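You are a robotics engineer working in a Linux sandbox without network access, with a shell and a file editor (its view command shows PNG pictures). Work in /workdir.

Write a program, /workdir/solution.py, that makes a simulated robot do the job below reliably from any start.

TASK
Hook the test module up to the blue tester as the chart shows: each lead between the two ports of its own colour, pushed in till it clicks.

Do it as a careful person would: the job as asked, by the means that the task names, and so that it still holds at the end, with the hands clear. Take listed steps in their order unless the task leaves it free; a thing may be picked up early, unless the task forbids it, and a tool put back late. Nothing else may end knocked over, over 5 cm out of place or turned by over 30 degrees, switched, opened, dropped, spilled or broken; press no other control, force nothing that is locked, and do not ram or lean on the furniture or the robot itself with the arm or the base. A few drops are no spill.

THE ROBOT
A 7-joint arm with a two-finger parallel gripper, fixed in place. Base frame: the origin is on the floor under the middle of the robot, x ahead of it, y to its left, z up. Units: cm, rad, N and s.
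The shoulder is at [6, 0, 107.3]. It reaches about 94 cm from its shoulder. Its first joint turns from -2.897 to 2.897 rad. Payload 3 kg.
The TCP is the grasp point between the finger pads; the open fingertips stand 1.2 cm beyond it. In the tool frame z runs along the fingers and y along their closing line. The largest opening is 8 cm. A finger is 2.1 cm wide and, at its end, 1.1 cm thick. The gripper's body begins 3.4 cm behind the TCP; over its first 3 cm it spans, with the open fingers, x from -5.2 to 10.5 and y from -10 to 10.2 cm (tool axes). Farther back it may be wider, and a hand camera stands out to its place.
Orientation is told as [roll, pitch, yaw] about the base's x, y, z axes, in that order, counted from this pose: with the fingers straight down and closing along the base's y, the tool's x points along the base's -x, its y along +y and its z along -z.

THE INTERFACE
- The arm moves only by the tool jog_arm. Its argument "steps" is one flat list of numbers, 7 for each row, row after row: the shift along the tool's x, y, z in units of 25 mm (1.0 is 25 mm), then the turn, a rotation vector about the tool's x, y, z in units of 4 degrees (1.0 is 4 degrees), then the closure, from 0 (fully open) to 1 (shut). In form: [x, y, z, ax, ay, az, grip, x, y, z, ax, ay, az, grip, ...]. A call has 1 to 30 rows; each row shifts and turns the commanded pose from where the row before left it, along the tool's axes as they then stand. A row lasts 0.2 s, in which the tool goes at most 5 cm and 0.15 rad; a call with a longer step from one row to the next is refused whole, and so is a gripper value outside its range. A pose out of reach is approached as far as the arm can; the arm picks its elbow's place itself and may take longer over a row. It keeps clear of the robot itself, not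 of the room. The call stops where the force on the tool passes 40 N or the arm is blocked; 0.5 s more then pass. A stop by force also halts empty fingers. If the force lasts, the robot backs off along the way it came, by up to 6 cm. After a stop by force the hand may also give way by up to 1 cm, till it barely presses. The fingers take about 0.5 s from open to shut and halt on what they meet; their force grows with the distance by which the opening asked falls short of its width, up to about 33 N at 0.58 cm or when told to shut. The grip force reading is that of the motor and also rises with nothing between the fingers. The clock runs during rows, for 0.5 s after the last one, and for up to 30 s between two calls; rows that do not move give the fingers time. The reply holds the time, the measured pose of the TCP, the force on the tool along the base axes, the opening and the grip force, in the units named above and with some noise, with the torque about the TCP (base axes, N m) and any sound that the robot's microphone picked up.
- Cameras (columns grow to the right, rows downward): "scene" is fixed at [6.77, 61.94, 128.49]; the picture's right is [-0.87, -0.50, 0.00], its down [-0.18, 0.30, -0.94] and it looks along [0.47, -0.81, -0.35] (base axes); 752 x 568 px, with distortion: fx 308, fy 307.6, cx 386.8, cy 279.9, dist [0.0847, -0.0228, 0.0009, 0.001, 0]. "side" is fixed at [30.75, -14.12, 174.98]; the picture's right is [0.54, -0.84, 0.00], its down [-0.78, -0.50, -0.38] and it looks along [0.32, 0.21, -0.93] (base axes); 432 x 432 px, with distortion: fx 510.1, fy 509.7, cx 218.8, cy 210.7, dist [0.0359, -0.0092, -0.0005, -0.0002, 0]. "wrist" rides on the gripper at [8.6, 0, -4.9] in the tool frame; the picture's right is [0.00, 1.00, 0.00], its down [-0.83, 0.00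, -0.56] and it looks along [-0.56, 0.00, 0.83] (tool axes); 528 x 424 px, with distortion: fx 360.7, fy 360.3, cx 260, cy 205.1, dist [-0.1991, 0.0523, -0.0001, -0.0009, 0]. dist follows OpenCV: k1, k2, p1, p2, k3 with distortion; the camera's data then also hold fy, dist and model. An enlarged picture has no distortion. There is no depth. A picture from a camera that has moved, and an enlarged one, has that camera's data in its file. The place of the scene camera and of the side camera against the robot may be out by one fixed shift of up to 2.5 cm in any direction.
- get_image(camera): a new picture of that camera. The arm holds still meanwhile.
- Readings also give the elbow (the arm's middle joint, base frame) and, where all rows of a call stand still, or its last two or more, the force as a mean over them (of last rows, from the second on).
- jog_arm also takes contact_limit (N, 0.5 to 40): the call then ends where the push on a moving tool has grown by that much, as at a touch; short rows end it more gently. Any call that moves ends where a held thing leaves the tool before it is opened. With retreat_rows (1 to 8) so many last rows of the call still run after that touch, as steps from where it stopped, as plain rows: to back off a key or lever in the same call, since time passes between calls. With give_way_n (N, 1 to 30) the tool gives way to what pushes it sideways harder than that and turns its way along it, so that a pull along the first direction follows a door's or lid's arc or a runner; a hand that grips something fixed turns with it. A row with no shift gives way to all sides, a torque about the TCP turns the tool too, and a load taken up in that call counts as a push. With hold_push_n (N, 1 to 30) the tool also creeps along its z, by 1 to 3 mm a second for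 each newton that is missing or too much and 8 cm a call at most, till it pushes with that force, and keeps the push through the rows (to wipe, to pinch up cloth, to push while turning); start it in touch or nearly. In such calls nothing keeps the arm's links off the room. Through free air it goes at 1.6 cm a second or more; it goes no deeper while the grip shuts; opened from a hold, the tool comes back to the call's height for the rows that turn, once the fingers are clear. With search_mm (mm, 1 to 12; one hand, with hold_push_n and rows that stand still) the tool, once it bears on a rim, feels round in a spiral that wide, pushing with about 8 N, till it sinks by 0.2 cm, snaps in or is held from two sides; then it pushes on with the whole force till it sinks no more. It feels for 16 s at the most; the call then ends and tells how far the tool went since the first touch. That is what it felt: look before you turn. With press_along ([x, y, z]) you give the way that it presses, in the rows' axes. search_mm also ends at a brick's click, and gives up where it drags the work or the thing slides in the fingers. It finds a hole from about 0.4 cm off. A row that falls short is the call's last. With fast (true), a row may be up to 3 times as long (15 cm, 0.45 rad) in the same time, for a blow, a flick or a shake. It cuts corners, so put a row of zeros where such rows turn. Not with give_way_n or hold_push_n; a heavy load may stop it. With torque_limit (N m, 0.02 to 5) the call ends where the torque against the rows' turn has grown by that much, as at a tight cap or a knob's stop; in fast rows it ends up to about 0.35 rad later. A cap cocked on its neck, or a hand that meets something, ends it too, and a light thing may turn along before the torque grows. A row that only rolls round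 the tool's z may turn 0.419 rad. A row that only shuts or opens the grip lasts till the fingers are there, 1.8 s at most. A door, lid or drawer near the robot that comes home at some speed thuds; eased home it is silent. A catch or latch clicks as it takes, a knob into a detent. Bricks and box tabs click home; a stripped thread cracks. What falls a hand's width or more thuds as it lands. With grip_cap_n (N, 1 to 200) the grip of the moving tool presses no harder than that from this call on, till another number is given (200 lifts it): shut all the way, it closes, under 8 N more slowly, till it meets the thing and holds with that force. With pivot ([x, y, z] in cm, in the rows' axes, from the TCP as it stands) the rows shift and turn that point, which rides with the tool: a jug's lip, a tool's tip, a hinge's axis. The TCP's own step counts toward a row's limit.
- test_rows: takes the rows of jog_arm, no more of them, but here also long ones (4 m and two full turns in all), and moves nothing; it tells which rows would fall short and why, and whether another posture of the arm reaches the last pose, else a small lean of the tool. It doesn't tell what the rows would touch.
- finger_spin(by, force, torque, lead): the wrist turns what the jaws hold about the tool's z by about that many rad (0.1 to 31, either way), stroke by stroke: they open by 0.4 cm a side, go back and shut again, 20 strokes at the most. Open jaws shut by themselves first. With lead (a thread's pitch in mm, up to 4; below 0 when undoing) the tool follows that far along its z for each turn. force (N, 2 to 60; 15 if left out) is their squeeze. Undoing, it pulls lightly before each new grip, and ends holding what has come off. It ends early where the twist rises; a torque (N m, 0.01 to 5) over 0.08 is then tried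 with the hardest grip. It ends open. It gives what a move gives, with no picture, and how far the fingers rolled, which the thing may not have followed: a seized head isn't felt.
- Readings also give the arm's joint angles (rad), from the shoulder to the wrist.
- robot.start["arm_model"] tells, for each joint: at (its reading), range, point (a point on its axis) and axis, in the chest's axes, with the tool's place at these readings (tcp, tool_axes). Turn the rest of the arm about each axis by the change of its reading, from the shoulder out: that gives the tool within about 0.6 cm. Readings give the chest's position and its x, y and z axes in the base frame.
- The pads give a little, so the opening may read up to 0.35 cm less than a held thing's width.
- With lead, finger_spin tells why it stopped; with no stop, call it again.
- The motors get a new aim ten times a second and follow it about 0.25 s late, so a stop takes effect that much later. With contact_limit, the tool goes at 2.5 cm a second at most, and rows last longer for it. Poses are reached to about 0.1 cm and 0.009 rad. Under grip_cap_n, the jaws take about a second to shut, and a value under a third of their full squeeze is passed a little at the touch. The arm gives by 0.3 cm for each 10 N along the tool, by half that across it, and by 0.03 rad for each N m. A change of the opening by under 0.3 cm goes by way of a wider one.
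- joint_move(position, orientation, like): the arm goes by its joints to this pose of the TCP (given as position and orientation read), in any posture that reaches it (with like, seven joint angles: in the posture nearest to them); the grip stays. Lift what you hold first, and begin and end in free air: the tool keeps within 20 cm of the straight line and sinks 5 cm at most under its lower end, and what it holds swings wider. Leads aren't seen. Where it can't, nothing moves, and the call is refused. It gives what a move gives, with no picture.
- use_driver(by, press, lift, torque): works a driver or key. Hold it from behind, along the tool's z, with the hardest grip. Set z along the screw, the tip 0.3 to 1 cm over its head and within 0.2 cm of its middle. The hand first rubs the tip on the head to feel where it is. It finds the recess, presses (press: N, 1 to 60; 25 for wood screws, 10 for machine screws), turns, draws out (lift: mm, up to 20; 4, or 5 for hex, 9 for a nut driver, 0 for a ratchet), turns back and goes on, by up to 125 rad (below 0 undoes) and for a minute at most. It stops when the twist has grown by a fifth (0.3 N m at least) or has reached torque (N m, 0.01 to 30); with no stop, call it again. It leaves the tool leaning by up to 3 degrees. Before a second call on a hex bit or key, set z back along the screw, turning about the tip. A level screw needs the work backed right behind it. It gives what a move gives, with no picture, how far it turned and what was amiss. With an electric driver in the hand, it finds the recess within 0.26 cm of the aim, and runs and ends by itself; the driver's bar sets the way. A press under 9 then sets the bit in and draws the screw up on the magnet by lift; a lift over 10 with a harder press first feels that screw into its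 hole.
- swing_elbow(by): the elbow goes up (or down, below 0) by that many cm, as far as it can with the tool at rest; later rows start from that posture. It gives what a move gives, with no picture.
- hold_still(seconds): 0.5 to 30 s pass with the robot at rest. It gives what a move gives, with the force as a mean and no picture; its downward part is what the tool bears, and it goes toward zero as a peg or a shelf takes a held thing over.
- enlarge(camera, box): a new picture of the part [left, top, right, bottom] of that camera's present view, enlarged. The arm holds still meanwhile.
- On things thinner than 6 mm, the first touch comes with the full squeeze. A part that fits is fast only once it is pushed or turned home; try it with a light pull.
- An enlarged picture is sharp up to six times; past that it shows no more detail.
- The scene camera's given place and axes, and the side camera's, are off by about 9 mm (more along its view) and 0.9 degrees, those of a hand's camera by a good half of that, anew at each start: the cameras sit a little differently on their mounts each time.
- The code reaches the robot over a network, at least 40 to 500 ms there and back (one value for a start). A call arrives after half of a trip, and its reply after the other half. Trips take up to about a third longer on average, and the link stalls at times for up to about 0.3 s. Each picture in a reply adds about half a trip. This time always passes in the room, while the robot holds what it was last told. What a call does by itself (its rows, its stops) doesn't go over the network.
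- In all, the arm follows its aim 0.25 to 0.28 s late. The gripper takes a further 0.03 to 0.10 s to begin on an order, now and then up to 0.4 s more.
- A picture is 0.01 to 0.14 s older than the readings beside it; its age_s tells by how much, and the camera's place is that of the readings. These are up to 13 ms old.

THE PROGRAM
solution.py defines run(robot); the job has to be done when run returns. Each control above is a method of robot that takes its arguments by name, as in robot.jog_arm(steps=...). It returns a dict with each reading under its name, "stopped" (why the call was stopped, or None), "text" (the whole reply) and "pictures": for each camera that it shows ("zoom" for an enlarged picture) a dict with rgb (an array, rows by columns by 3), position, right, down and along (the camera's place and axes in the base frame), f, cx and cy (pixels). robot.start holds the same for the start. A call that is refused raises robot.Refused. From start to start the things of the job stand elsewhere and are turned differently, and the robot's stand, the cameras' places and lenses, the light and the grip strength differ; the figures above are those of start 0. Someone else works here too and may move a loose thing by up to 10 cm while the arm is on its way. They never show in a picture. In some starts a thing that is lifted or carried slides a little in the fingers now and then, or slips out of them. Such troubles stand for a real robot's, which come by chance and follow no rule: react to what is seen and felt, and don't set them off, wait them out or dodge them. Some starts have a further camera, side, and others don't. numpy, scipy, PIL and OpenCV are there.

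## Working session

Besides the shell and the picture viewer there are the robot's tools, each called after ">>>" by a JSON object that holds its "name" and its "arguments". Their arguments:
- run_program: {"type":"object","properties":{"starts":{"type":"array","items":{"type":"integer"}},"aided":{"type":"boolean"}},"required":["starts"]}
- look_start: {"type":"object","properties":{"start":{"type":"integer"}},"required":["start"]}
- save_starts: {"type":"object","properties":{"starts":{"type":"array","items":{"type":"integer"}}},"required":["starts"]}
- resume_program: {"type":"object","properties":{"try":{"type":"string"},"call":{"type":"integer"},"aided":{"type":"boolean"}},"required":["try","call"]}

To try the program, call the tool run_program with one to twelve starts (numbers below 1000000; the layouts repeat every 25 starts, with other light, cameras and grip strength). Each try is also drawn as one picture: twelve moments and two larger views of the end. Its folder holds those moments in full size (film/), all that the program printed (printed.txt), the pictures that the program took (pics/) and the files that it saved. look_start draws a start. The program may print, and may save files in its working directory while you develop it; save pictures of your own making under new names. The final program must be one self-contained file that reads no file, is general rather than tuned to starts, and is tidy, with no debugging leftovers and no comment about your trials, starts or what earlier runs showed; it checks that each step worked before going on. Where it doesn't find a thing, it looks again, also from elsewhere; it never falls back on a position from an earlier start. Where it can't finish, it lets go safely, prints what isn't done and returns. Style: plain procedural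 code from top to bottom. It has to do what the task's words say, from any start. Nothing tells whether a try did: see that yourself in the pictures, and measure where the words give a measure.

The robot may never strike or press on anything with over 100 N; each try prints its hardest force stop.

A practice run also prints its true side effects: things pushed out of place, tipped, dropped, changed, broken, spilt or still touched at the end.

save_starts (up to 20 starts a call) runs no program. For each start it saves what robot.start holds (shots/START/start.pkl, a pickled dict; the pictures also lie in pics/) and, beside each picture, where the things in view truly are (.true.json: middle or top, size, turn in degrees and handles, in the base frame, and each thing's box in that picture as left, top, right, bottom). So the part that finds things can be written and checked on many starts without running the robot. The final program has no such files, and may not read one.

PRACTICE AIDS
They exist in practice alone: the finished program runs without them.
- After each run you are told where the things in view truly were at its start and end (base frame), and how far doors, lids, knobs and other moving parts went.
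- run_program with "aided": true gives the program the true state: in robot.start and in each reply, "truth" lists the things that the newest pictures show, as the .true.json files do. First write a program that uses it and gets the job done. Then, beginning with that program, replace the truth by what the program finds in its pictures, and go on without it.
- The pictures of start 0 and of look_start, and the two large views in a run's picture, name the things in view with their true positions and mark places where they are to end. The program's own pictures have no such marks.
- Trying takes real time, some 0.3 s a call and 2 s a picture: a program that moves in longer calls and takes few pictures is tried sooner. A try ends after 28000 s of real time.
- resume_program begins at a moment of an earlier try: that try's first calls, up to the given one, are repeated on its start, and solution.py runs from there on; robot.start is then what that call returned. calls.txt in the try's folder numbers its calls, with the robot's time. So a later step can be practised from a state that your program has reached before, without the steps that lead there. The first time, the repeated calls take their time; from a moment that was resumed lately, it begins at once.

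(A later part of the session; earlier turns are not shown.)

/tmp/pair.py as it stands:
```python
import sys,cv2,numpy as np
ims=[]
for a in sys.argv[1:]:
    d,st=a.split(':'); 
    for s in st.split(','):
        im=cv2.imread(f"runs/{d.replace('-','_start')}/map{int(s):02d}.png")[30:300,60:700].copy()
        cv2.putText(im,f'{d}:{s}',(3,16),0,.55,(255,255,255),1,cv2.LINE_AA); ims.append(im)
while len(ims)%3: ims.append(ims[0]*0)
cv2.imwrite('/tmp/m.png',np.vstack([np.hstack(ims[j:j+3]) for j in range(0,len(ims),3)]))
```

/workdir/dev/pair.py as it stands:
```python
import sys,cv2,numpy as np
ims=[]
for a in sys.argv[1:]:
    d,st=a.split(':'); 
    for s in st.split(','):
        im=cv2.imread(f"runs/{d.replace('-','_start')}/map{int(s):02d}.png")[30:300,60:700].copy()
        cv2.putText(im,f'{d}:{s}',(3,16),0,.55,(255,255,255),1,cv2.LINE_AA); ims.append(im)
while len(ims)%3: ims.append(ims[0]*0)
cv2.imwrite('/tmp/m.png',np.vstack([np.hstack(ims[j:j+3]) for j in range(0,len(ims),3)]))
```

>>> {"name": "run_program", "arguments": {"starts": [709,710,713,712,716,705,702,711,701,715,706,700]}}

```text
start 709: the program ran to its end; ended at 822 s after 470 calls; force stops 1, the hardest at 40 N; side effects: none; picture: runs/027_start709/film.png
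truly, at the start (base frame, cm): red lead middle [29.4, 33.4, 74.4]; red plug middle [8.3, 54.4, 75.0], turned -140.0 degrees; red plug middle [50.5, 12.3, 75.0], turned -139.0 degrees; black lead middle [36.2, 34.9, 74.4]; black plug middle [14.4, 55.2, 75.0], turned -138.0 degrees; black plug middle [58.1, 14.7, 75.0], turned -138.0 degrees; yellow lead middle [30.8, 52.3, 74.3]; yellow plug middle [7.5, 70.2, 74.8], turned 55.0 degrees; yellow plug middle [54.9, 35.5, 74.8], turned 58.0 degrees; blue lead middle [41.9, 45.9, 74.4]; blue plug middle [25.2, 70.1, 74.8], turned 38.0 degrees; blue plug middle [59.5, 22.5, 74.8], turned 42.0 degrees
truly, at the end (base frame, cm): red lead middle [26.9, 53.2, 76.2]; red plug middle [27.2, 75.0, 78.8], turned 11.0 degrees; red plug middle [47.1, 49.3, 78.8], turned -173.0 degrees; black lead middle [31.4, 48.5, 76.1]; black plug middle [32.0, 69.9, 78.8], turned 42.0 degrees; black plug middle [51.0, 45.3, 78.8], turned -75.0 degrees; yellow lead middle [40.8, 41.4, 76.8]; yellow plug middle [36.4, 64.5, 78.8], turned 40.0 degrees; yellow plug middle [62.4, 32.8, 78.8], turned -47.0 degrees; blue lead middle [38.7, 39.4, 75.9]; blue plug middle [41.1, 59.3, 78.7], turned -44.0 degrees; blue plug middle [54.7, 41.0, 78.8], turned 123.0 degrees; test module middle [40.2, 72.6, 78.4], turned -48.0 degrees; blue tester middle [61.4, 47.4, 80.5], turned -47.0 degrees; wiring chart middle [69.6, 71.9, 87.3], turned -49.0 degrees
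All done 820.4 13

start 710: the program ran to its end; ended at 877 s after 525 calls; force stops 0; side effects: none; picture: runs/027_start710/film.png
truly, at the start (base frame, cm): red lead middle [20.2, 54.0, 74.5]; red plug middle [3.6, 78.7, 75.0], turned -138.0 degrees; red plug middle [37.1, 29.5, 75.0], turned -152.0 degrees; black lead middle [40.6, 44.4, 74.7]; black plug middle [16.7, 62.1, 75.0], turned -124.0 degrees; black plug middle [61.7, 23.6, 75.0], turned 36.0 degrees; yellow lead middle [27.0, 51.2, 74.3]; yellow plug middle [4.9, 70.8, 74.8], turned 55.0 degrees; yellow plug middle [49.0, 31.6, 74.8], turned 54.0 degrees; blue lead middle [33.6, 51.8, 74.3]; blue plug middle [11.7, 71.5, 74.8], turned 54.0 degrees; blue plug middle [56.5, 33.4, 74.8], turned 59.0 degrees; test module middle [29.3, 73.4, 78.4], turned -42.0 degrees
truly, at the end (base frame, cm): red lead middle [19.6, 55.4, 76.6]; red plug middle [16.2, 74.5, 78.8], turned 48.0 degrees; red plug middle [43.1, 55.3, 78.8], turned -61.0 degrees; black lead middle [24.1, 49.9, 76.3]; black plug middle [21.5, 69.8, 78.8], turned 138.0 degrees; black plug middle [46.0, 50.5, 78.8], turned 121.0 degrees; yellow lead middle [30.7, 43.4, 76.6]; yellow plug middle [26.3, 64.8, 78.8], turned 123.0 degrees; yellow plug middle [54.3, 35.9, 78.8], turned 174.0 degrees; blue lead middle [28.3, 46.3, 76.7]; blue plug middle [31.5, 60.2, 78.8], turned 54.0 degrees; blue plug middle [48.5, 45.5, 78.8], turned -59.0 degrees; blue tester middle [56.5, 50.3, 80.5], turned -59.0 degrees; test module middle [29.3, 73.4, 78.4], turned -42.0 degrees; wiring chart middle [56.8, 83.8, 87.3], turned -40.0 degrees
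All done 876.8 17

start 713: the program ran to its end; ended at 943 s after 552 calls; force stops 0; side effects: none; picture: runs/027_start713/film.png
truly, at the start (base frame, cm): red lead middle [32.2, 39.7, 74.4]; red plug middle [13.3, 62.6, 75.0], turned -60.0 degrees; red plug middle [52.4, 17.8, 75.0], turned -145.0 degrees; black lead middle [19.7, 41.1, 74.4]; black plug middle [-1.4, 62.2, 75.0], turned -141.0 degrees; black plug middle [40.8, 20.1, 75.0], turned -140.0 degrees; yellow lead middle [26.2, 54.6, 74.4]; yellow plug middle [7.9, 77.2, 74.8], turned 33.0 degrees; yellow plug middle [50.2, 40.7, 74.9], turned -1.0 degrees; blue lead middle [26.8, 50.9, 74.4]; blue plug middle [2.9, 68.1, 74.8], turned 55.0 degrees; blue plug middle [50.5, 33.6, 74.8], turned 49.0 degrees; blue tester middle [56.3, 47.7, 80.5], turned -41.0 degrees
truly, at the end (base frame, cm): red lead middle [19.8, 48.0, 76.1]; red plug middle [14.4, 68.4, 78.8], turned 57.0 degrees; red plug middle [42.0, 48.2, 78.8], turned -156.0 degrees; black lead middle [24.6, 43.7, 76.2]; black plug middle [19.8, 63.9, 78.8], turned 11.0 degrees; black plug middle [46.2, 44.6, 78.8], turned -88.0 degrees; yellow lead middle [34.5, 38.9, 76.1]; yellow plug middle [25.0, 59.3, 78.8], turned 54.0 degrees; yellow plug middle [58.7, 33.3, 78.8], turned -42.0 degrees; blue lead middle [34.6, 36.6, 76.5]; blue plug middle [30.3, 54.8, 78.8], turned -120.0 degrees; blue plug middle [50.3, 40.7, 78.8], turned -41.0 degrees; test module middle [27.6, 67.9, 78.4], turned -40.0 degrees; wiring chart middle [58.6, 73.5, 87.3], turned -45.0 degrees; blue tester middle [56.3, 47.7, 80.5], turned -41.0 degrees
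All done 942.7 20

start 712: the program ran to its end; ended at 848 s after 479 calls; force stops 0; side effects: none; picture: runs/027_start712/film.png
truly, at the start (base frame, cm): red lead middle [31.4, 55.0, 74.4]; red plug middle [11.9, 77.4, 75.0], turned -145.0 degrees; red plug middle [51.0, 32.5, 75.0], turned -143.0 degrees; black lead middle [36.7, 42.3, 74.4]; black plug middle [14.3, 62.0, 75.0], turned -137.0 degrees; black plug middle [59.1, 22.6, 75.0], turned -136.0 degrees; yellow lead middle [37.3, 57.5, 74.4]; yellow plug middle [17.0, 78.9, 74.8], turned 47.0 degrees; yellow plug middle [55.0, 34.3, 74.9], turned -64.0 degrees; blue lead middle [42.5, 49.9, 74.3]; blue plug middle [21.0, 70.0, 74.8], turned 49.0 degrees; blue plug middle [64.1, 30.0, 74.8], turned 43.0 degrees; test module middle [42.4, 76.8, 78.4], turned -40.0 degrees
truly, at the end (base frame, cm): red lead middle [31.7, 56.2, 76.2]; red plug middle [29.2, 77.4, 78.8], turned 63.0 degrees; red plug middle [53.4, 54.4, 78.8], turned -64.0 degrees; black lead middle [36.0, 51.8, 76.3]; black plug middle [34.6, 72.9, 78.8], turned 30.0 degrees; black plug middle [57.1, 50.2, 78.7], turned -136.0 degrees; yellow lead middle [46.0, 45.4, 75.8]; yellow plug middle [39.8, 68.2, 78.8], turned 35.0 degrees; yellow plug middle [67.9, 37.4, 78.7], turned -50.0 degrees; blue lead middle [43.6, 43.6, 75.9]; blue plug middle [45.1, 63.7, 78.7], turned -31.0 degrees; blue plug middle [60.5, 45.9, 78.7], turned -161.0 degrees; blue tester middle [67.5, 52.0, 80.5], turned -48.0 degrees; wiring chart middle [71.5, 76.9, 87.3], turned -47.0 degrees; test module middle [42.4, 76.8, 78.4], turned -40.0 degrees
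All done 846.6 14

start 716: the program ran to its end; ended at 946 s after 579 calls; force stops 0; side effects: none; picture: runs/027_start716/film.png
truly, at the start (base frame, cm): red lead middle [55.2, 11.9, 74.7]; red plug middle [57.3, 41.7, 75.0], turned 177.0 degrees; red plug middle [54.9, -17.9, 75.0], turned 0.0 degrees; black lead middle [56.3, -7.3, 74.7]; black plug middle [51.4, 21.9, 75.0], turned 175.0 degrees; black plug middle [60.8, -36.5, 75.0], turned 166.0 degrees; yellow lead middle [54.3, -3.6, 74.4]; yellow plug middle [69.3, 20.6, 74.9], turned -119.0 degrees; yellow plug middle [52.1, -31.1, 74.8], turned 18.0 degrees; blue lead middle [63.4, 2.0, 74.3]; blue plug middle [64.6, 31.4, 74.8], turned 2.0 degrees; blue plug middle [62.3, -27.5, 74.8], turned 4.0 degrees
truly, at the end (base frame, cm): red lead middle [53.6, 13.9, 76.5]; red plug middle [68.4, 28.8, 78.8], turned 98.0 degrees; red plug middle [67.4, -1.6, 78.8], turned 82.0 degrees; black lead middle [53.9, 7.0, 76.2]; black plug middle [69.5, 21.9, 78.8], turned -16.0 degrees; black plug middle [66.7, -7.2, 78.8], turned -17.0 degrees; yellow lead middle [57.1, -1.7, 75.8]; yellow plug middle [70.3, 14.8, 78.8], turned 101.0 degrees; yellow plug middle [63.8, -23.7, 78.8], turned 169.0 degrees; blue lead middle [53.8, -2.9, 76.0]; blue plug middle [71.4, 8.0, 78.8], turned -81.0 degrees; blue plug middle [65.4, -12.6, 78.8], turned -99.0 degrees; blue tester middle [74.7, -14.0, 80.5], turned -99.0 degrees; wiring chart middle [99.9, 1.2, 87.3], turned -85.0 degrees; test module middle [78.0, 19.7, 78.4], turned -81.0 degrees
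All done 945.6 20

start 705: the program ran to its end; ended at 929 s after 545 calls; force stops 0; side effects: none; picture: runs/027_start705/film.png
truly, at the start (base frame, cm): red lead middle [17.1, 39.5, 74.4]; red plug middle [-4.4, 60.1, 75.0], turned -139.0 degrees; red plug middle [38.6, 18.9, 75.0], turned -137.0 degrees; black lead middle [25.3, 36.5, 74.4]; black plug middle [4.3, 57.6, 75.0], turned -141.0 degrees; black plug middle [46.4, 15.4, 75.0], turned -140.0 degrees; yellow lead middle [27.0, 51.3, 74.3]; yellow plug middle [3.3, 68.7, 74.8], turned 53.0 degrees; yellow plug middle [50.9, 34.1, 74.8], turned 53.0 degrees; blue lead middle [42.0, 43.1, 74.3]; blue plug middle [19.6, 62.2, 74.8], turned 47.0 degrees; blue plug middle [66.1, 26.2, 74.8], turned 60.0 degrees; blue tester middle [54.8, 47.4, 80.5], turned -43.0 degrees; test module middle [26.7, 67.6, 78.4], turned -44.0 degrees
truly, at the end (base frame, cm): red lead middle [18.1, 48.9, 76.5]; red plug middle [13.6, 69.3, 78.8], turned 92.0 degrees; red plug middle [40.4, 48.5, 78.8], turned -47.0 degrees; black lead middle [22.5, 44.5, 76.1]; black plug middle [18.6, 64.3, 78.8], turned 38.0 degrees; black plug middle [44.6, 44.8, 78.7], turned -156.0 degrees; yellow lead middle [32.6, 38.4, 76.6]; yellow plug middle [23.4, 59.2, 78.7], turned 77.0 degrees; yellow plug middle [56.5, 32.9, 78.8], turned 153.0 degrees; blue lead middle [32.2, 38.0, 76.0]; blue plug middle [28.5, 54.4, 78.7], turned 62.0 degrees; blue plug middle [48.4, 40.6, 78.9], turned 35.0 degrees; test module middle [26.7, 67.6, 78.4], turned -44.0 degrees; blue tester middle [54.8, 47.4, 80.5], turned -43.0 degrees
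All done 928.2 18

start 702: the program ran to its end; ended at 1068 s after 571 calls; force stops 0; side effects: none; picture: runs/027_start702/film.png
truly, at the start (base frame, cm): red lead middle [56.7, 1.4, 74.4]; red plug middle [55.6, 31.2, 75.0], turned 177.0 degrees; red plug middle [57.7, -28.4, 75.0], turned 178.0 degrees; black lead middle [62.4, 8.9, 74.4]; black plug middle [62.9, 38.7, 75.0], turned 174.0 degrees; black plug middle [61.9, -20.9, 75.0], turned 174.0 degrees; yellow lead middle [65.9, 19.3, 74.3]; yellow plug middle [67.3, 48.7, 74.8], turned -1.0 degrees; yellow plug middle [64.6, -10.2, 74.8], turned -1.0 degrees; blue lead middle [67.5, 12.0, 74.3]; blue plug middle [68.2, 41.5, 74.8], turned 0.0 degrees; blue plug middle [66.7, -17.4, 74.8], turned 1.0 degrees
truly, at the end (base frame, cm): red lead middle [62.6, 24.3, 76.9]; red plug middle [73.7, 39.4, 78.8], turned -91.0 degrees; red plug middle [79.6, 8.4, 78.8], turned -108.0 degrees; black lead middle [61.7, 18.6, 76.0]; black plug middle [73.3, 32.4, 78.8], turned -18.0 degrees; black plug middle [78.2, 3.0, 78.7], turned -112.0 degrees; yellow lead middle [61.2, 8.0, 76.3]; yellow plug middle [72.9, 25.5, 78.7], turned 4.0 degrees; yellow plug middle [73.3, -13.1, 78.8], turned 173.0 degrees; blue lead middle [60.0, 8.7, 75.8]; blue plug middle [72.5, 18.5, 78.7], turned 86.0 degrees; blue plug middle [76.4, -2.4, 78.8], turned -172.0 degrees; test module middle [81.2, 28.6, 78.4], turned -92.0 degrees; blue tester middle [85.3, -4.8, 80.5], turned -106.0 degrees; wiring chart middle [110.4, 16.5, 87.3], turned -88.0 degrees
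All done 1066.2 18

start 711: the program ran to its end; ended at 695 s after 435 calls; force stops 0; side effects: none; picture: runs/027_start711/film.png
truly, at the start (base frame, cm): red lead middle [24.6, 38.8, 74.4]; red plug middle [3.2, 59.5, 75.0], turned -140.0 degrees; red plug middle [46.0, 18.0, 75.0], turned -138.0 degrees; black lead middle [23.1, 54.1, 74.4]; black plug middle [6.4, 78.7, 75.0], turned -154.0 degrees; black plug middle [40.0, 29.5, 75.0], turned -152.0 degrees; yellow lead middle [35.2, 43.8, 74.3]; yellow plug middle [16.8, 66.8, 74.8], turned 38.0 degrees; yellow plug middle [54.6, 21.6, 74.8], turned 45.0 degrees; blue lead middle [42.9, 45.5, 74.3]; blue plug middle [22.8, 67.1, 74.8], turned 45.0 degrees; blue plug middle [63.0, 24.0, 74.8], turned 45.0 degrees; blue tester middle [56.7, 49.2, 80.5], turned -50.0 degrees
truly, at the end (base frame, cm): red lead middle [21.2, 54.1, 76.4]; red plug middle [19.6, 75.4, 78.7], turned 37.0 degrees; red plug middle [42.7, 51.9, 78.8], turned -149.0 degrees; black lead middle [25.4, 49.7, 76.2]; black plug middle [24.9, 70.8, 78.8], turned 59.0 degrees; black plug middle [46.2, 47.6, 78.8], turned 148.0 degrees; yellow lead middle [35.3, 42.7, 75.9]; yellow plug middle [30.0, 66.0, 78.8], turned 64.0 degrees; yellow plug middle [56.9, 34.6, 78.9], turned 16.0 degrees; blue lead middle [32.3, 41.7, 76.0]; blue plug middle [35.2, 61.3, 78.7], turned -36.0 degrees; blue plug middle [49.6, 43.1, 78.8], turned -49.0 degrees; test module middle [32.8, 74.5, 78.4], turned -41.0 degrees; blue tester middle [56.7, 49.2, 80.5], turned -50.0 degrees; wiring chart middle [67.8, 75.4, 87.3], turned -46.0 degrees
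All done 694.3 13

start 701: the program ran to its end; ended at 921 s after 509 calls; force stops 1, the hardest at 40 N; side effects: none; picture: runs/027_start701/film.png
truly, at the start (base frame, cm): red lead middle [39.1, 39.2, 74.4]; red plug middle [19.1, 61.3, 75.0], turned -143.0 degrees; red plug middle [59.1, 17.1, 75.0], turned -142.0 degrees; black lead middle [46.1, 41.6, 74.4]; black plug middle [24.8, 62.4, 75.0], turned -140.0 degrees; black plug middle [67.4, 20.7, 75.0], turned -139.0 degrees; yellow lead middle [50.3, 44.2, 74.3]; yellow plug middle [30.2, 65.7, 74.8], turned 45.0 degrees; yellow plug middle [70.4, 22.7, 74.8], turned 45.0 degrees; blue lead middle [55.1, 46.3, 74.3]; blue plug middle [35.6, 68.4, 74.8], turned 43.0 degrees; blue plug middle [74.5, 24.2, 74.8], turned 43.0 degrees
truly, at the end (base frame, cm): red lead middle [38.8, 50.2, 76.5]; red plug middle [36.1, 70.6, 78.8], turned 15.0 degrees; red plug middle [61.3, 48.7, 78.8], turned -58.0 degrees; black lead middle [42.2, 45.9, 76.2]; black plug middle [41.1, 65.6, 78.8], turned 55.0 degrees; black plug middle [64.5, 44.2, 78.8], turned 154.0 degrees; yellow lead middle [51.5, 37.8, 75.8]; yellow plug middle [45.8, 60.4, 78.8], turned 54.0 degrees; yellow plug middle [73.7, 30.1, 78.8], turned -12.0 degrees; blue lead middle [49.1, 37.0, 75.9]; blue plug middle [50.9, 55.6, 78.8], turned 135.0 degrees; blue plug middle [67.3, 39.3, 78.8], turned 153.0 degrees; test module middle [49.2, 68.9, 78.4], turned -45.0 degrees; wiring chart middle [76.3, 75.9, 87.3], turned -44.0 degrees; blue tester middle [75.0, 44.5, 80.5], turned -56.0 degrees
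All done 918.9 16

start 715: the program ran to its end; ended at 780 s after 411 calls; force stops 0; side effects: none; picture: runs/027_start715/film.png
truly, at the start (base frame, cm): red lead middle [28.7, 54.5, 74.5]; red plug middle [7.4, 75.0, 75.0], turned -156.0 degrees; red plug middle [54.6, 41.2, 75.0], turned -69.0 degrees; black lead middle [33.5, 40.6, 74.4]; black plug middle [13.8, 63.0, 75.0], turned -148.0 degrees; black plug middle [53.7, 18.8, 75.0], turned -143.0 degrees; yellow lead middle [42.4, 43.5, 74.3]; yellow plug middle [21.7, 64.5, 74.8], turned 49.0 degrees; yellow plug middle [63.2, 22.6, 74.8], turned 50.0 degrees; blue lead middle [39.3, 52.6, 74.3]; blue plug middle [17.7, 72.7, 74.8], turned 49.0 degrees; blue plug middle [60.8, 32.5, 74.8], turned 49.0 degrees
truly, at the end (base frame, cm): red lead middle [29.0, 54.1, 76.2]; red plug middle [29.2, 75.6, 78.8], turned 15.0 degrees; red plug middle [49.7, 50.9, 78.8], turned -130.0 degrees; black lead middle [33.0, 49.7, 76.4]; black plug middle [34.5, 71.1, 78.8], turned 1.0 degrees; black plug middle [53.1, 46.4, 78.8], turned -119.0 degrees; yellow lead middle [42.9, 42.3, 75.8]; yellow plug middle [39.7, 66.4, 78.8], turned 28.0 degrees; yellow plug middle [63.2, 33.0, 78.8], turned -71.0 degrees; blue lead middle [39.7, 42.2, 76.0]; blue plug middle [45.0, 61.9, 78.8], turned -39.0 degrees; blue plug middle [56.3, 41.8, 78.7], turned -54.0 degrees; blue tester middle [63.7, 47.6, 80.5], turned -52.0 degrees; test module middle [42.3, 74.9, 78.4], turned -40.0 degrees; wiring chart middle [64.1, 83.1, 87.3], turned -49.0 degrees
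All done 779.5 11

start 706: the program ran to its end; ended at 881 s after 479 calls; force stops 0; side effects: none; picture: runs/027_start706/film.png
truly, at the start (base frame, cm): red lead middle [31.1, 55.8, 74.4]; red plug middle [13.5, 79.8, 75.0], turned -134.0 degrees; red plug middle [48.5, 31.7, 75.0], turned -136.0 degrees; black lead middle [38.7, 47.4, 74.6]; black plug middle [16.8, 66.9, 75.0], turned -166.0 degrees; black plug middle [60.2, 27.4, 75.0], turned -147.0 degrees; yellow lead middle [41.1, 53.8, 74.3]; yellow plug middle [21.0, 75.4, 74.8], turned 45.0 degrees; yellow plug middle [61.4, 32.4, 74.8], turned 45.0 degrees; blue lead middle [45.8, 57.1, 74.3]; blue plug middle [24.5, 77.5, 74.8], turned 48.0 degrees; blue plug middle [67.1, 36.7, 74.8], turned 48.0 degrees
truly, at the end (base frame, cm): red lead middle [32.4, 56.0, 76.4]; red plug middle [28.0, 75.9, 78.8], turned 8.0 degrees; red plug middle [54.3, 57.4, 78.7], turned -49.0 degrees; black lead middle [37.2, 51.5, 76.2]; black plug middle [33.3, 71.3, 78.8], turned 9.0 degrees; black plug middle [58.4, 53.6, 78.8], turned -109.0 degrees; yellow lead middle [47.2, 46.0, 75.8]; yellow plug middle [38.4, 66.6, 78.7], turned 50.0 degrees; yellow plug middle [70.5, 41.8, 78.8], turned -22.0 degrees; blue lead middle [43.3, 45.4, 75.9]; blue plug middle [43.7, 62.0, 78.8], turned 106.0 degrees; blue plug middle [62.3, 49.5, 78.8], turned 14.0 degrees; test module middle [41.1, 75.2, 78.4], turned -40.0 degrees; blue tester middle [68.6, 56.3, 80.5], turned -43.0 degrees
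All done 878.6 15

start 700: the program ran to its end; ended at 1091 s after 553 calls; force stops 0; side effects: none; picture: runs/027_start700/film.png
truly, at the start (base frame, cm): red lead middle [48.0, -0.1, 74.4]; red plug middle [45.2, 29.6, 75.0], turned -180.0 degrees; red plug middle [50.9, -29.7, 75.0], turned -178.0 degrees; black lead middle [50.9, 8.0, 74.4]; black plug middle [49.7, 37.8, 75.0], turned 177.0 degrees; black plug middle [52.2, -21.8, 75.0], turned 178.0 degrees; yellow lead middle [57.3, 5.9, 74.3]; yellow plug middle [57.3, 35.4, 74.8], turned 2.0 degrees; yellow plug middle [57.4, -23.6, 74.8], turned 2.0 degrees; blue lead middle [64.4, 13.6, 74.3]; blue plug middle [64.8, 43.0, 74.8], turned 1.0 degrees; blue plug middle [64.1, -15.9, 74.8], turned 1.0 degrees
truly, at the end (base frame, cm): red lead middle [55.6, 16.8, 76.4]; red plug middle [68.6, 33.6, 78.8], turned -20.0 degrees; red plug middle [70.4, 0.7, 78.8], turned 173.0 degrees; black lead middle [55.6, 11.3, 76.2]; black plug middle [69.6, 26.6, 78.8], turned 35.0 degrees; black plug middle [69.7, -4.9, 78.8], turned 150.0 degrees; yellow lead middle [57.2, -0.4, 75.8]; yellow plug middle [70.6, 19.7, 78.7], turned 11.0 degrees; yellow plug middle [66.8, -21.4, 78.8], turned 100.0 degrees; blue lead middle [58.4, 5.2, 75.9]; blue plug middle [71.8, 12.9, 78.8], turned -77.0 degrees; blue plug middle [68.5, -10.4, 78.8], turned -99.0 degrees; blue tester middle [77.7, -11.8, 80.5], turned -99.0 degrees; wiring chart middle [101.1, 4.7, 87.3], turned -88.0 degrees; test module middle [78.2, 24.6, 78.4], turned -80.0 degrees
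All done 1089.9 18
```

```bash
cd /workdir; grep 'STOP\|MOVED\|ESCAPE\|SHORT\|EMPTY\|failed at\|PUT BACK\|again\|lay_out\|doubt\|snaps 0\|search' runs/027_*/log.txt | cut -c10-420; cat /tmp/pu.py | head -30; python /tmp/pu.py 027
```

```text
start700/log.txt:  push True 1.00:-1 M[-0.03 -0.04  0.03]  search [-0.08  0.03 -0.01] op 1.55 snaps 1
start701/log.txt:  STOP {'contact_limit': 5.0} stopped in row 7: the force on the tool passed its limit at 40 N (the readings are from after the stop); the commanded pose is now the measured one [38.12 59.96 75.59] [ 0.902  0.836  0.225  1.906  0.391 -0.038 -0.733]
start701/log.txt:  PUT BACK
start701/log.txt:  push True 0.82:-2 0.82:2 0.81:5 M[ 0.04 -0.    0.05]  search [-0.28  0.05  0.08] op 1.54 snaps 1
start701/log.txt:  doubt ('tester', 'black') q0.32 [-0.21  0.15  0.42] h9 r15
start702/log.txt:  push True 1.50:2 M[-0.01 -0.01  0.01]  search [-0.5   0.12 -0.16] op 1.89 0.50:8 0.50:10 0.48:12 0.44:14 0.34:16 0.18:15 -0.01:16 snaps 1
start702/log.txt:  doubt ('tester', 'black') q0.21 [-0.81  0.1  -0.14] h19 r34
start706/log.txt:  doubt ('tester', 'black') q0.30 [-0.91 -0.01 -0.03] h19 r32
start709/log.txt:  push False 0.65:2 0.41:3 0.29:4 0.07:4 -0.05:2 -0.10:6 -0.15:8 -0.20:11 -0.29:16 -0.29:16 -0.32:21 M[-0.01 -0.43 -0.11]  search [0.36 0.23 0.08] op 1.88 -0.37:12 -0.41:18 -0.42:19 -0.68:18 -0.69:23 -1.00:19 -1.03:20  STOP {} stopped in row 1: the force on the tool passed its limit at 40 N (the readings are from after the stop); the commanded pose is now the measured one [46.83 48.99 79.94]
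start709/log.txt:  again [array([ 0.61,  0.4 , -0.  ]), array([-0.04,  0.36,  0.  ]), array([0.28, 0.37, 0.  ])]
start709/log.txt:  MOVED namespace(kind='tester', middle=array([55.98395636, 42.15226936, 78.88776213]), heading=43.3714470540244) namespace(kind='tester', middle=array([56.04911592, 41.68316255, 78.88783013]), heading=np.float64(45.04146665471763))
start710/log.txt:  push False 0.78:8 M[-0.03  0.07 -0.02]  search [-0.32 -0.05  0.05] op 1.56 snaps 1
start710/log.txt:  doubt ('module', 'black') q0.29 [-0.64 -0.07 -0.21] h18 r31
start711/log.txt:  push False 0.70:6 M[-0.    0.05 -0.04]  search [-0.12  0.05  0.02] op 1.55 snaps 1
start712/log.txt:  doubt ('module', 'black') q0.30 [-0.09  0.14  0.02] h7 r30
start712/log.txt:  doubt ('tester', 'black') q0.26 [-1.07 -0.16 -0.04] h20 r27
start715/log.txt:  push False 0.70:5 M[ 0.    0.01 -0.06]  search [-0.1  -0.01  0.02] op 1.56 snaps 1
start715/log.txt:  doubt ('module', 'black') q0.17 [ 0.2   0.23 -0.01] h7 r1
import glob,re,collections,numpy as np,sys
R=collections.defaultdict(list); odd=[]
for f in sorted(sum((glob.glob(f'runs/{p}_start*/log.txt') for p in sys.argv[1:]),[])):
    t=open(f).read()
    for m in re.finditer(r'^(\d+) plug_in (\w+) (\w+) t.*?(?=^\d+ \w+ \w+ \w+ t |\Z)',t,re.S|re.M):
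        b=m.group(0); p=re.search(r'  push (\w+)(.*?)snaps (\d)',b,re.S)
        if not p: continue
        seq=[(float(a),float(c)) for a,c in re.findall(r'(-?\d+\.\d+):(-?\d+)',p.group(2))]
        key=(m.group(2),m.group(3)); R[key].append((seq[0][0],max(c for a,c in seq),seq[-1][0],int(p.group(3))))
        if seq[0][0]>0.8+0.2*(key[1] in('red','black')) or 'search' in b or seq[-1][0]<-0.4: odd.append(f[5:17]+' '+m.group(1)+' '+str(key)+re.sub(r'\s+',' ',p.group(0))[:230]+' || '+' '.join(re.findall(r'look (q.*)',b)[-1:]+re.findall(r'(grip .*)',b)[-1:]))
for k,v in sorted(R.items()):
    v=np.array(v); print(k,len(v),'peak',np.percentile(v[:,1],[10,50,90,100]),'end',np.percentile(v[:,2],[0,10,50,90]).round(2),'fail',(v[:,3]==0).sum())
print('\n'.join(odd))
('module', 'black') 12 peak [13.  14.  16.9 17. ] end [-0.18 -0.04  0.12  0.17] fail 0
('module', 'blue') 12 peak [ 8.1 10.  10.  11. ] end [0.03 0.04 0.11 0.24] fail 0
('module', 'red') 12 peak [13.  14.  15.9 17. ] end [-0.09 -0.06 -0.    0.09] fail 0
('module', 'yellow') 12 peak [ 6.2  9.  10.  11. ] end [-0.16 -0.07  0.06  0.66] fail 0
('tester', 'black') 12 peak [14.  15.  15.9 16. ] end [-0.18 -0.15 -0.1   0.16] fail 0
('tester', 'blue') 12 peak [ 9. 10. 10. 12.] end [-0.12 -0.07  0.06  0.17] fail 0
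('tester', 'red') 12 peak [14.1 16.  17.  23. ] end [-1.03 -0.06 -0.01  0.14] fail 0
('tester', 'yellow') 12 peak [ 8.1 10.  11.  12. ] end [-0.03 -0.01  0.09  0.17] fail 0
027_start700 6 ('module', 'blue') push True 1.00:-1 M[-0.03 -0.04 0.03] search [-0.08 0.03 -0.01] op 1.55 snaps 1 || q1.00 d[ 0.23  0.03 -0.1 ] h2.4 r-3.3 grip 1.56 [ 0.05 -0.03  0.04] F[0.6, -1.1, -0.8] c0.0 body1 turn 0 tilt 20.0 op 3.5 cov False
027_start701 15 ('tester', 'yellow') push True 0.82:-2 0.82:2 0.81:5 M[ 0.04 -0. 0.05] search [-0.28 0.05 0.08] op 1.54 snaps 1 || q1.00 d[ 0.01 -0.   -0.07] h1.3 r-1.0 grip 1.56 [-0.04  0.06  0.08] F[0.1, 0.6, 1.3] c1.3 body1 turn 16 tilt 30.0 op 4.2 cov False
027_start702 8 ('tester', 'red') push True 1.50:2 M[-0.01 -0.01 0.01] search [-0.5 0.12 -0.16] op 1.89 0.50:8 0.50:10 0.48:12 0.44:14 0.34:16 0.18:15 -0.01:16 snaps 1 || q1.00 d[ 0.07 -0.02 -0.02] h-1.3 r-1.8 grip 1.89 [ 0.05  0.02 -0.03] F[0.0, 0.3, 1.2] c0.2 body1 turn 0 tilt 30.0 op 3.8 cov False
027_start709 8 ('tester', 'red') push False 0.65:2 0.41:3 0.29:4 0.07:4 -0.05:2 -0.10:6 -0.15:8 -0.20:11 -0.29:16 -0.29:16 -0.32:21 M[-0.01 -0.43 -0.11] search [0.36 0.23 0.08] op 1.88 -0.37:12 -0.41:18 -0.42:19 -0.68:18 -0.69:23 -1.00:19 -1.03:20 STOP {} stoppe || q1.00 d[-0.05 -0.04  0.02] h-0.7 r-1.1 grip 1.9 [0.08 0.02 0.06] F[-0.3, 0.8, 0.8] c2.2 body1 turn 0 tilt 30.0 op 3.8 cov False
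027_start710 15 ('tester', 'blue') push False 0.78:8 M[-0.03 0.07 -0.02] search [-0.32 -0.05 0.05] op 1.56 snaps 1 || q1.00 d[ 0.19  0.   -0.09] h-0.6 r-3.1 grip 1.56 [-0.   -0.06  0.  ] F[0.3, 0.5, 0.3] c1.5 body1 turn 8 tilt 30.0 op 3.8 cov False
027_start711 4 ('module', 'yellow') push False 0.70:6 M[-0. 0.05 -0.04] search [-0.12 0.05 0.02] op 1.55 snaps 1 || q1.00 d[ 0.08  0.03 -0.04] h-0.7 r-1.7 grip 1.56 [ 0.01 -0.    0.07] F[0.2, -0.9, 0.4] c2.2 body1 turn -8 tilt 30.0 op 3.8 cov False
027_start715 1 ('module', 'yellow') push False 0.70:5 M[ 0. 0.01 -0.06] search [-0.1 -0.01 0.02] op 1.56 snaps 1 || q1.00 d[ 0.07  0.05 -0.1 ] h0.4 r-1.7 grip 1.56 [-0.12 -0.02  0.08] F[0.3, 1.1, 0.0] c0.0 body1 turn 0 tilt 20.0 op 3.5 cov False
```

```bash
cd /workdir; awk '/^7 /{p=1} /^10 /{p=0} p' runs/027_start709/log.txt | cut -c1-600; echo; grep -B6 -A6 'STOP' runs/027_start701/log.txt | cut -c1-330; grep -h 'check' runs/027_*/log.txt | grep black | tr '\n' ' '; python /tmp/pair.py 027-709:7,8,9 027-701:2,3,4
```

```text
7 rake tester yellow t 449.0 4 / 4
  rake down [-0.13 -0.01 -0.19] False 14 [-4. -4. -0.]
  rake end [-0.15  0.08 -0.  ] False [0.4, 0.9, -0.2]
   pl t-red 0.0+2.2   sh t-red 2.1+2.7
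8 plug_in tester red t 478.0 4 / 4
  look q1.00 d[-0.06 -0.04 -0.  ] h-0.6 r-0.0
  look q1.00 d[-0.05 -0.04  0.02] h-0.7 r-1.1
  grip 1.9 [0.08 0.02 0.06] F[-0.3, 0.8, 0.8] c2.2 body1 turn 0 tilt 30.0 op 3.8 cov False
  carry h0.0 True None 1.91 F[0.9, 0.3, -0.5] q[ 1.7  0.5 -1.   2.5 -0.3  0.3  1.7]
  carry h0.0 True None 1.88 F[-0.1, 0.3, -0.3] q[ 1.   0.5 -0.2  2.3 -0.2 -0.2  0.3]
  push False 0.65:2 0.41:3 0.29:4 0.07:4 -0.05:2 -0.10:6 -0.15:8 -0.20:11 -0.29:16 -0.29:16 -0.32:21 M[-0.01 -0.43 -0.11]  search [0.36 0.23 0.08] op 1.88 -0.37:12 -0.41:18 -0.42:19 -0.68:18 -0.69:23 -1.00:19 -1.03:20  STOP {} stopped in row 1: the force on the tool passed its limit at 40 N (the readings are from after the stop); the commanded pose is now the measured one [46.83 48.99 79.94] [ 1.073  0.682 -0.215  2.171 -0.131 -0.267  0.311]
 snaps 1
  again [array([ 0.61,  0.4 , -0.  ]), array([-0.04,  0.36,  0.  ]), array([0.28, 0.37, 0.  ])]
  MOVED namespace(kind='tester', middle=array([55.98395636, 42.15226936, 78.88776213]), heading=43.3714470540244) namespace(kind='tester', middle=array([56.04911592, 41.68316255, 78.88783013]), heading=np.float64(45.04146665471763))
   sh t-yellow 1.5+2.9   ra t-yellow 2.9+1.6
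9 shift tester yellow t 575.7 3 / 3
  look q1.00 d[-0.07 -0.05 -0.  ] h0.6 r-0.1
  look q1.00 d[-0.08 -0.05  0.02] h1.5 r-1.4
  grip 1.53 [0.06 0.04 0.01] F[-0.3, 0.1, -1.1] c1.0 body0 turn 30 tilt 27.0 op 5.0 cov False
  carry h0.0 True None 1.53 F[-0.6, -0.1, -0.2] q[ 1.9  0.7 -1.   2.6  0.6  0.2  1.1]
   pl t-black 0.0+0.8

   sh m-blue 0.0+5.8   ra m-blue 0.5+1.6   sh m-yellow 1.5+2.0
2 rake module blue t 133.2 8 / 8
  rake down [-0.05 -0.09 -0.01] False 31 [-3. -3. -0.]
  rake end [-0.17 -0.03 -0.02] False [1.5, -0.5, -0.3]
   sh m-blue 0.0+3.7   sh m-yellow 1.5+2.6   ra m-blue 2.5+2.7
3 shift module blue t 162.6 8 / 8
  STOP {'contact_limit': 5.0} stopped in row 7: the force on the tool passed its limit at 40 N (the readings are from after the stop); the commanded pose is now the measured one [38.12 59.96 75.59] [ 0.902  0.836  0.225  1.906  0.391 -0.038 -0.733]
  grip 0.29 [0.06 0.02 0.06] F[0.2, 0.8, 0.6] c3.7 lead8 turn -60 tilt 27.0 op 7.2 cov False
  carry h0.0 True None 0.29 F[0.7, -0.3, 0.9] q[ 1.4  0.6 -0.3  2.1  0.6  0.  -0.2]
   pl m-blue 0.0+0.0
4 plug_in module blue t 206.2 8 / 8
  look q1.00 d[ 0.01  0.01 -0.01] h0.1 r-0.1
  look q1.00 d[ 0.15  0.   -0.06] h-0.0 r-2.2
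  check m-black q0.85 out 0.02   check t-black q1.00 out -0.04   check t-black q0.67 out -0.11   check t-black q0.48 out -0.03   check t-black q0.33 out -0.15   check t-black q0.17 out 0.03   check m-black q0.77 out 0.08   check t-black q0.67 out -0.22   check t-black q0.23 out -0.22   check t-black q0.46 out -0.19   check t-black q0.17 out -0.05   check m-black q0.79 out -0.07   check t-black q0.96 out -0.17   check m-black q1.00 out -0.13   check t-black q0.62 out -0.05   check t-black q0.35 out 0.07   check t-black q0.44 out -0.16   check t-black q0.22 out 0.02   check m-black q0.77 out -0.01   check t-black q0.96 out -0.06   check m-black q0.77 out -0.27   check m-black q0.69 out -0.19   check m-black q0.48 out 0.03   check m-black q0.58 out -0.26   check m-black q0.09 out -0.42   check t-black q1.00 out -0.13   check t-black q1.00 out -0.05   check m-black q0.80 out -0.02   check m-black q0.20 out -0.29   check m-black q0.57 out -0.31   check m-black q0.30 out 0.24   check t-black q0.63 out -0.19   check t-black q0.54 out -0.03   check t-black q0.39 out -0.18   check t-black q0.17 out -0.02   check t-black q0.93 out -0.20   check m-black q0.93 out -0.10   check m-black q0.75 out -0.12   check m-black q0.48 out 0.01   check m-black q0.48 out -0.18   check m-black q0.08 out -0.29   check t-black q1.00 out 0.04   check m-black q1.00 out -0.10   check t-black q1.00 out -0.15 
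```

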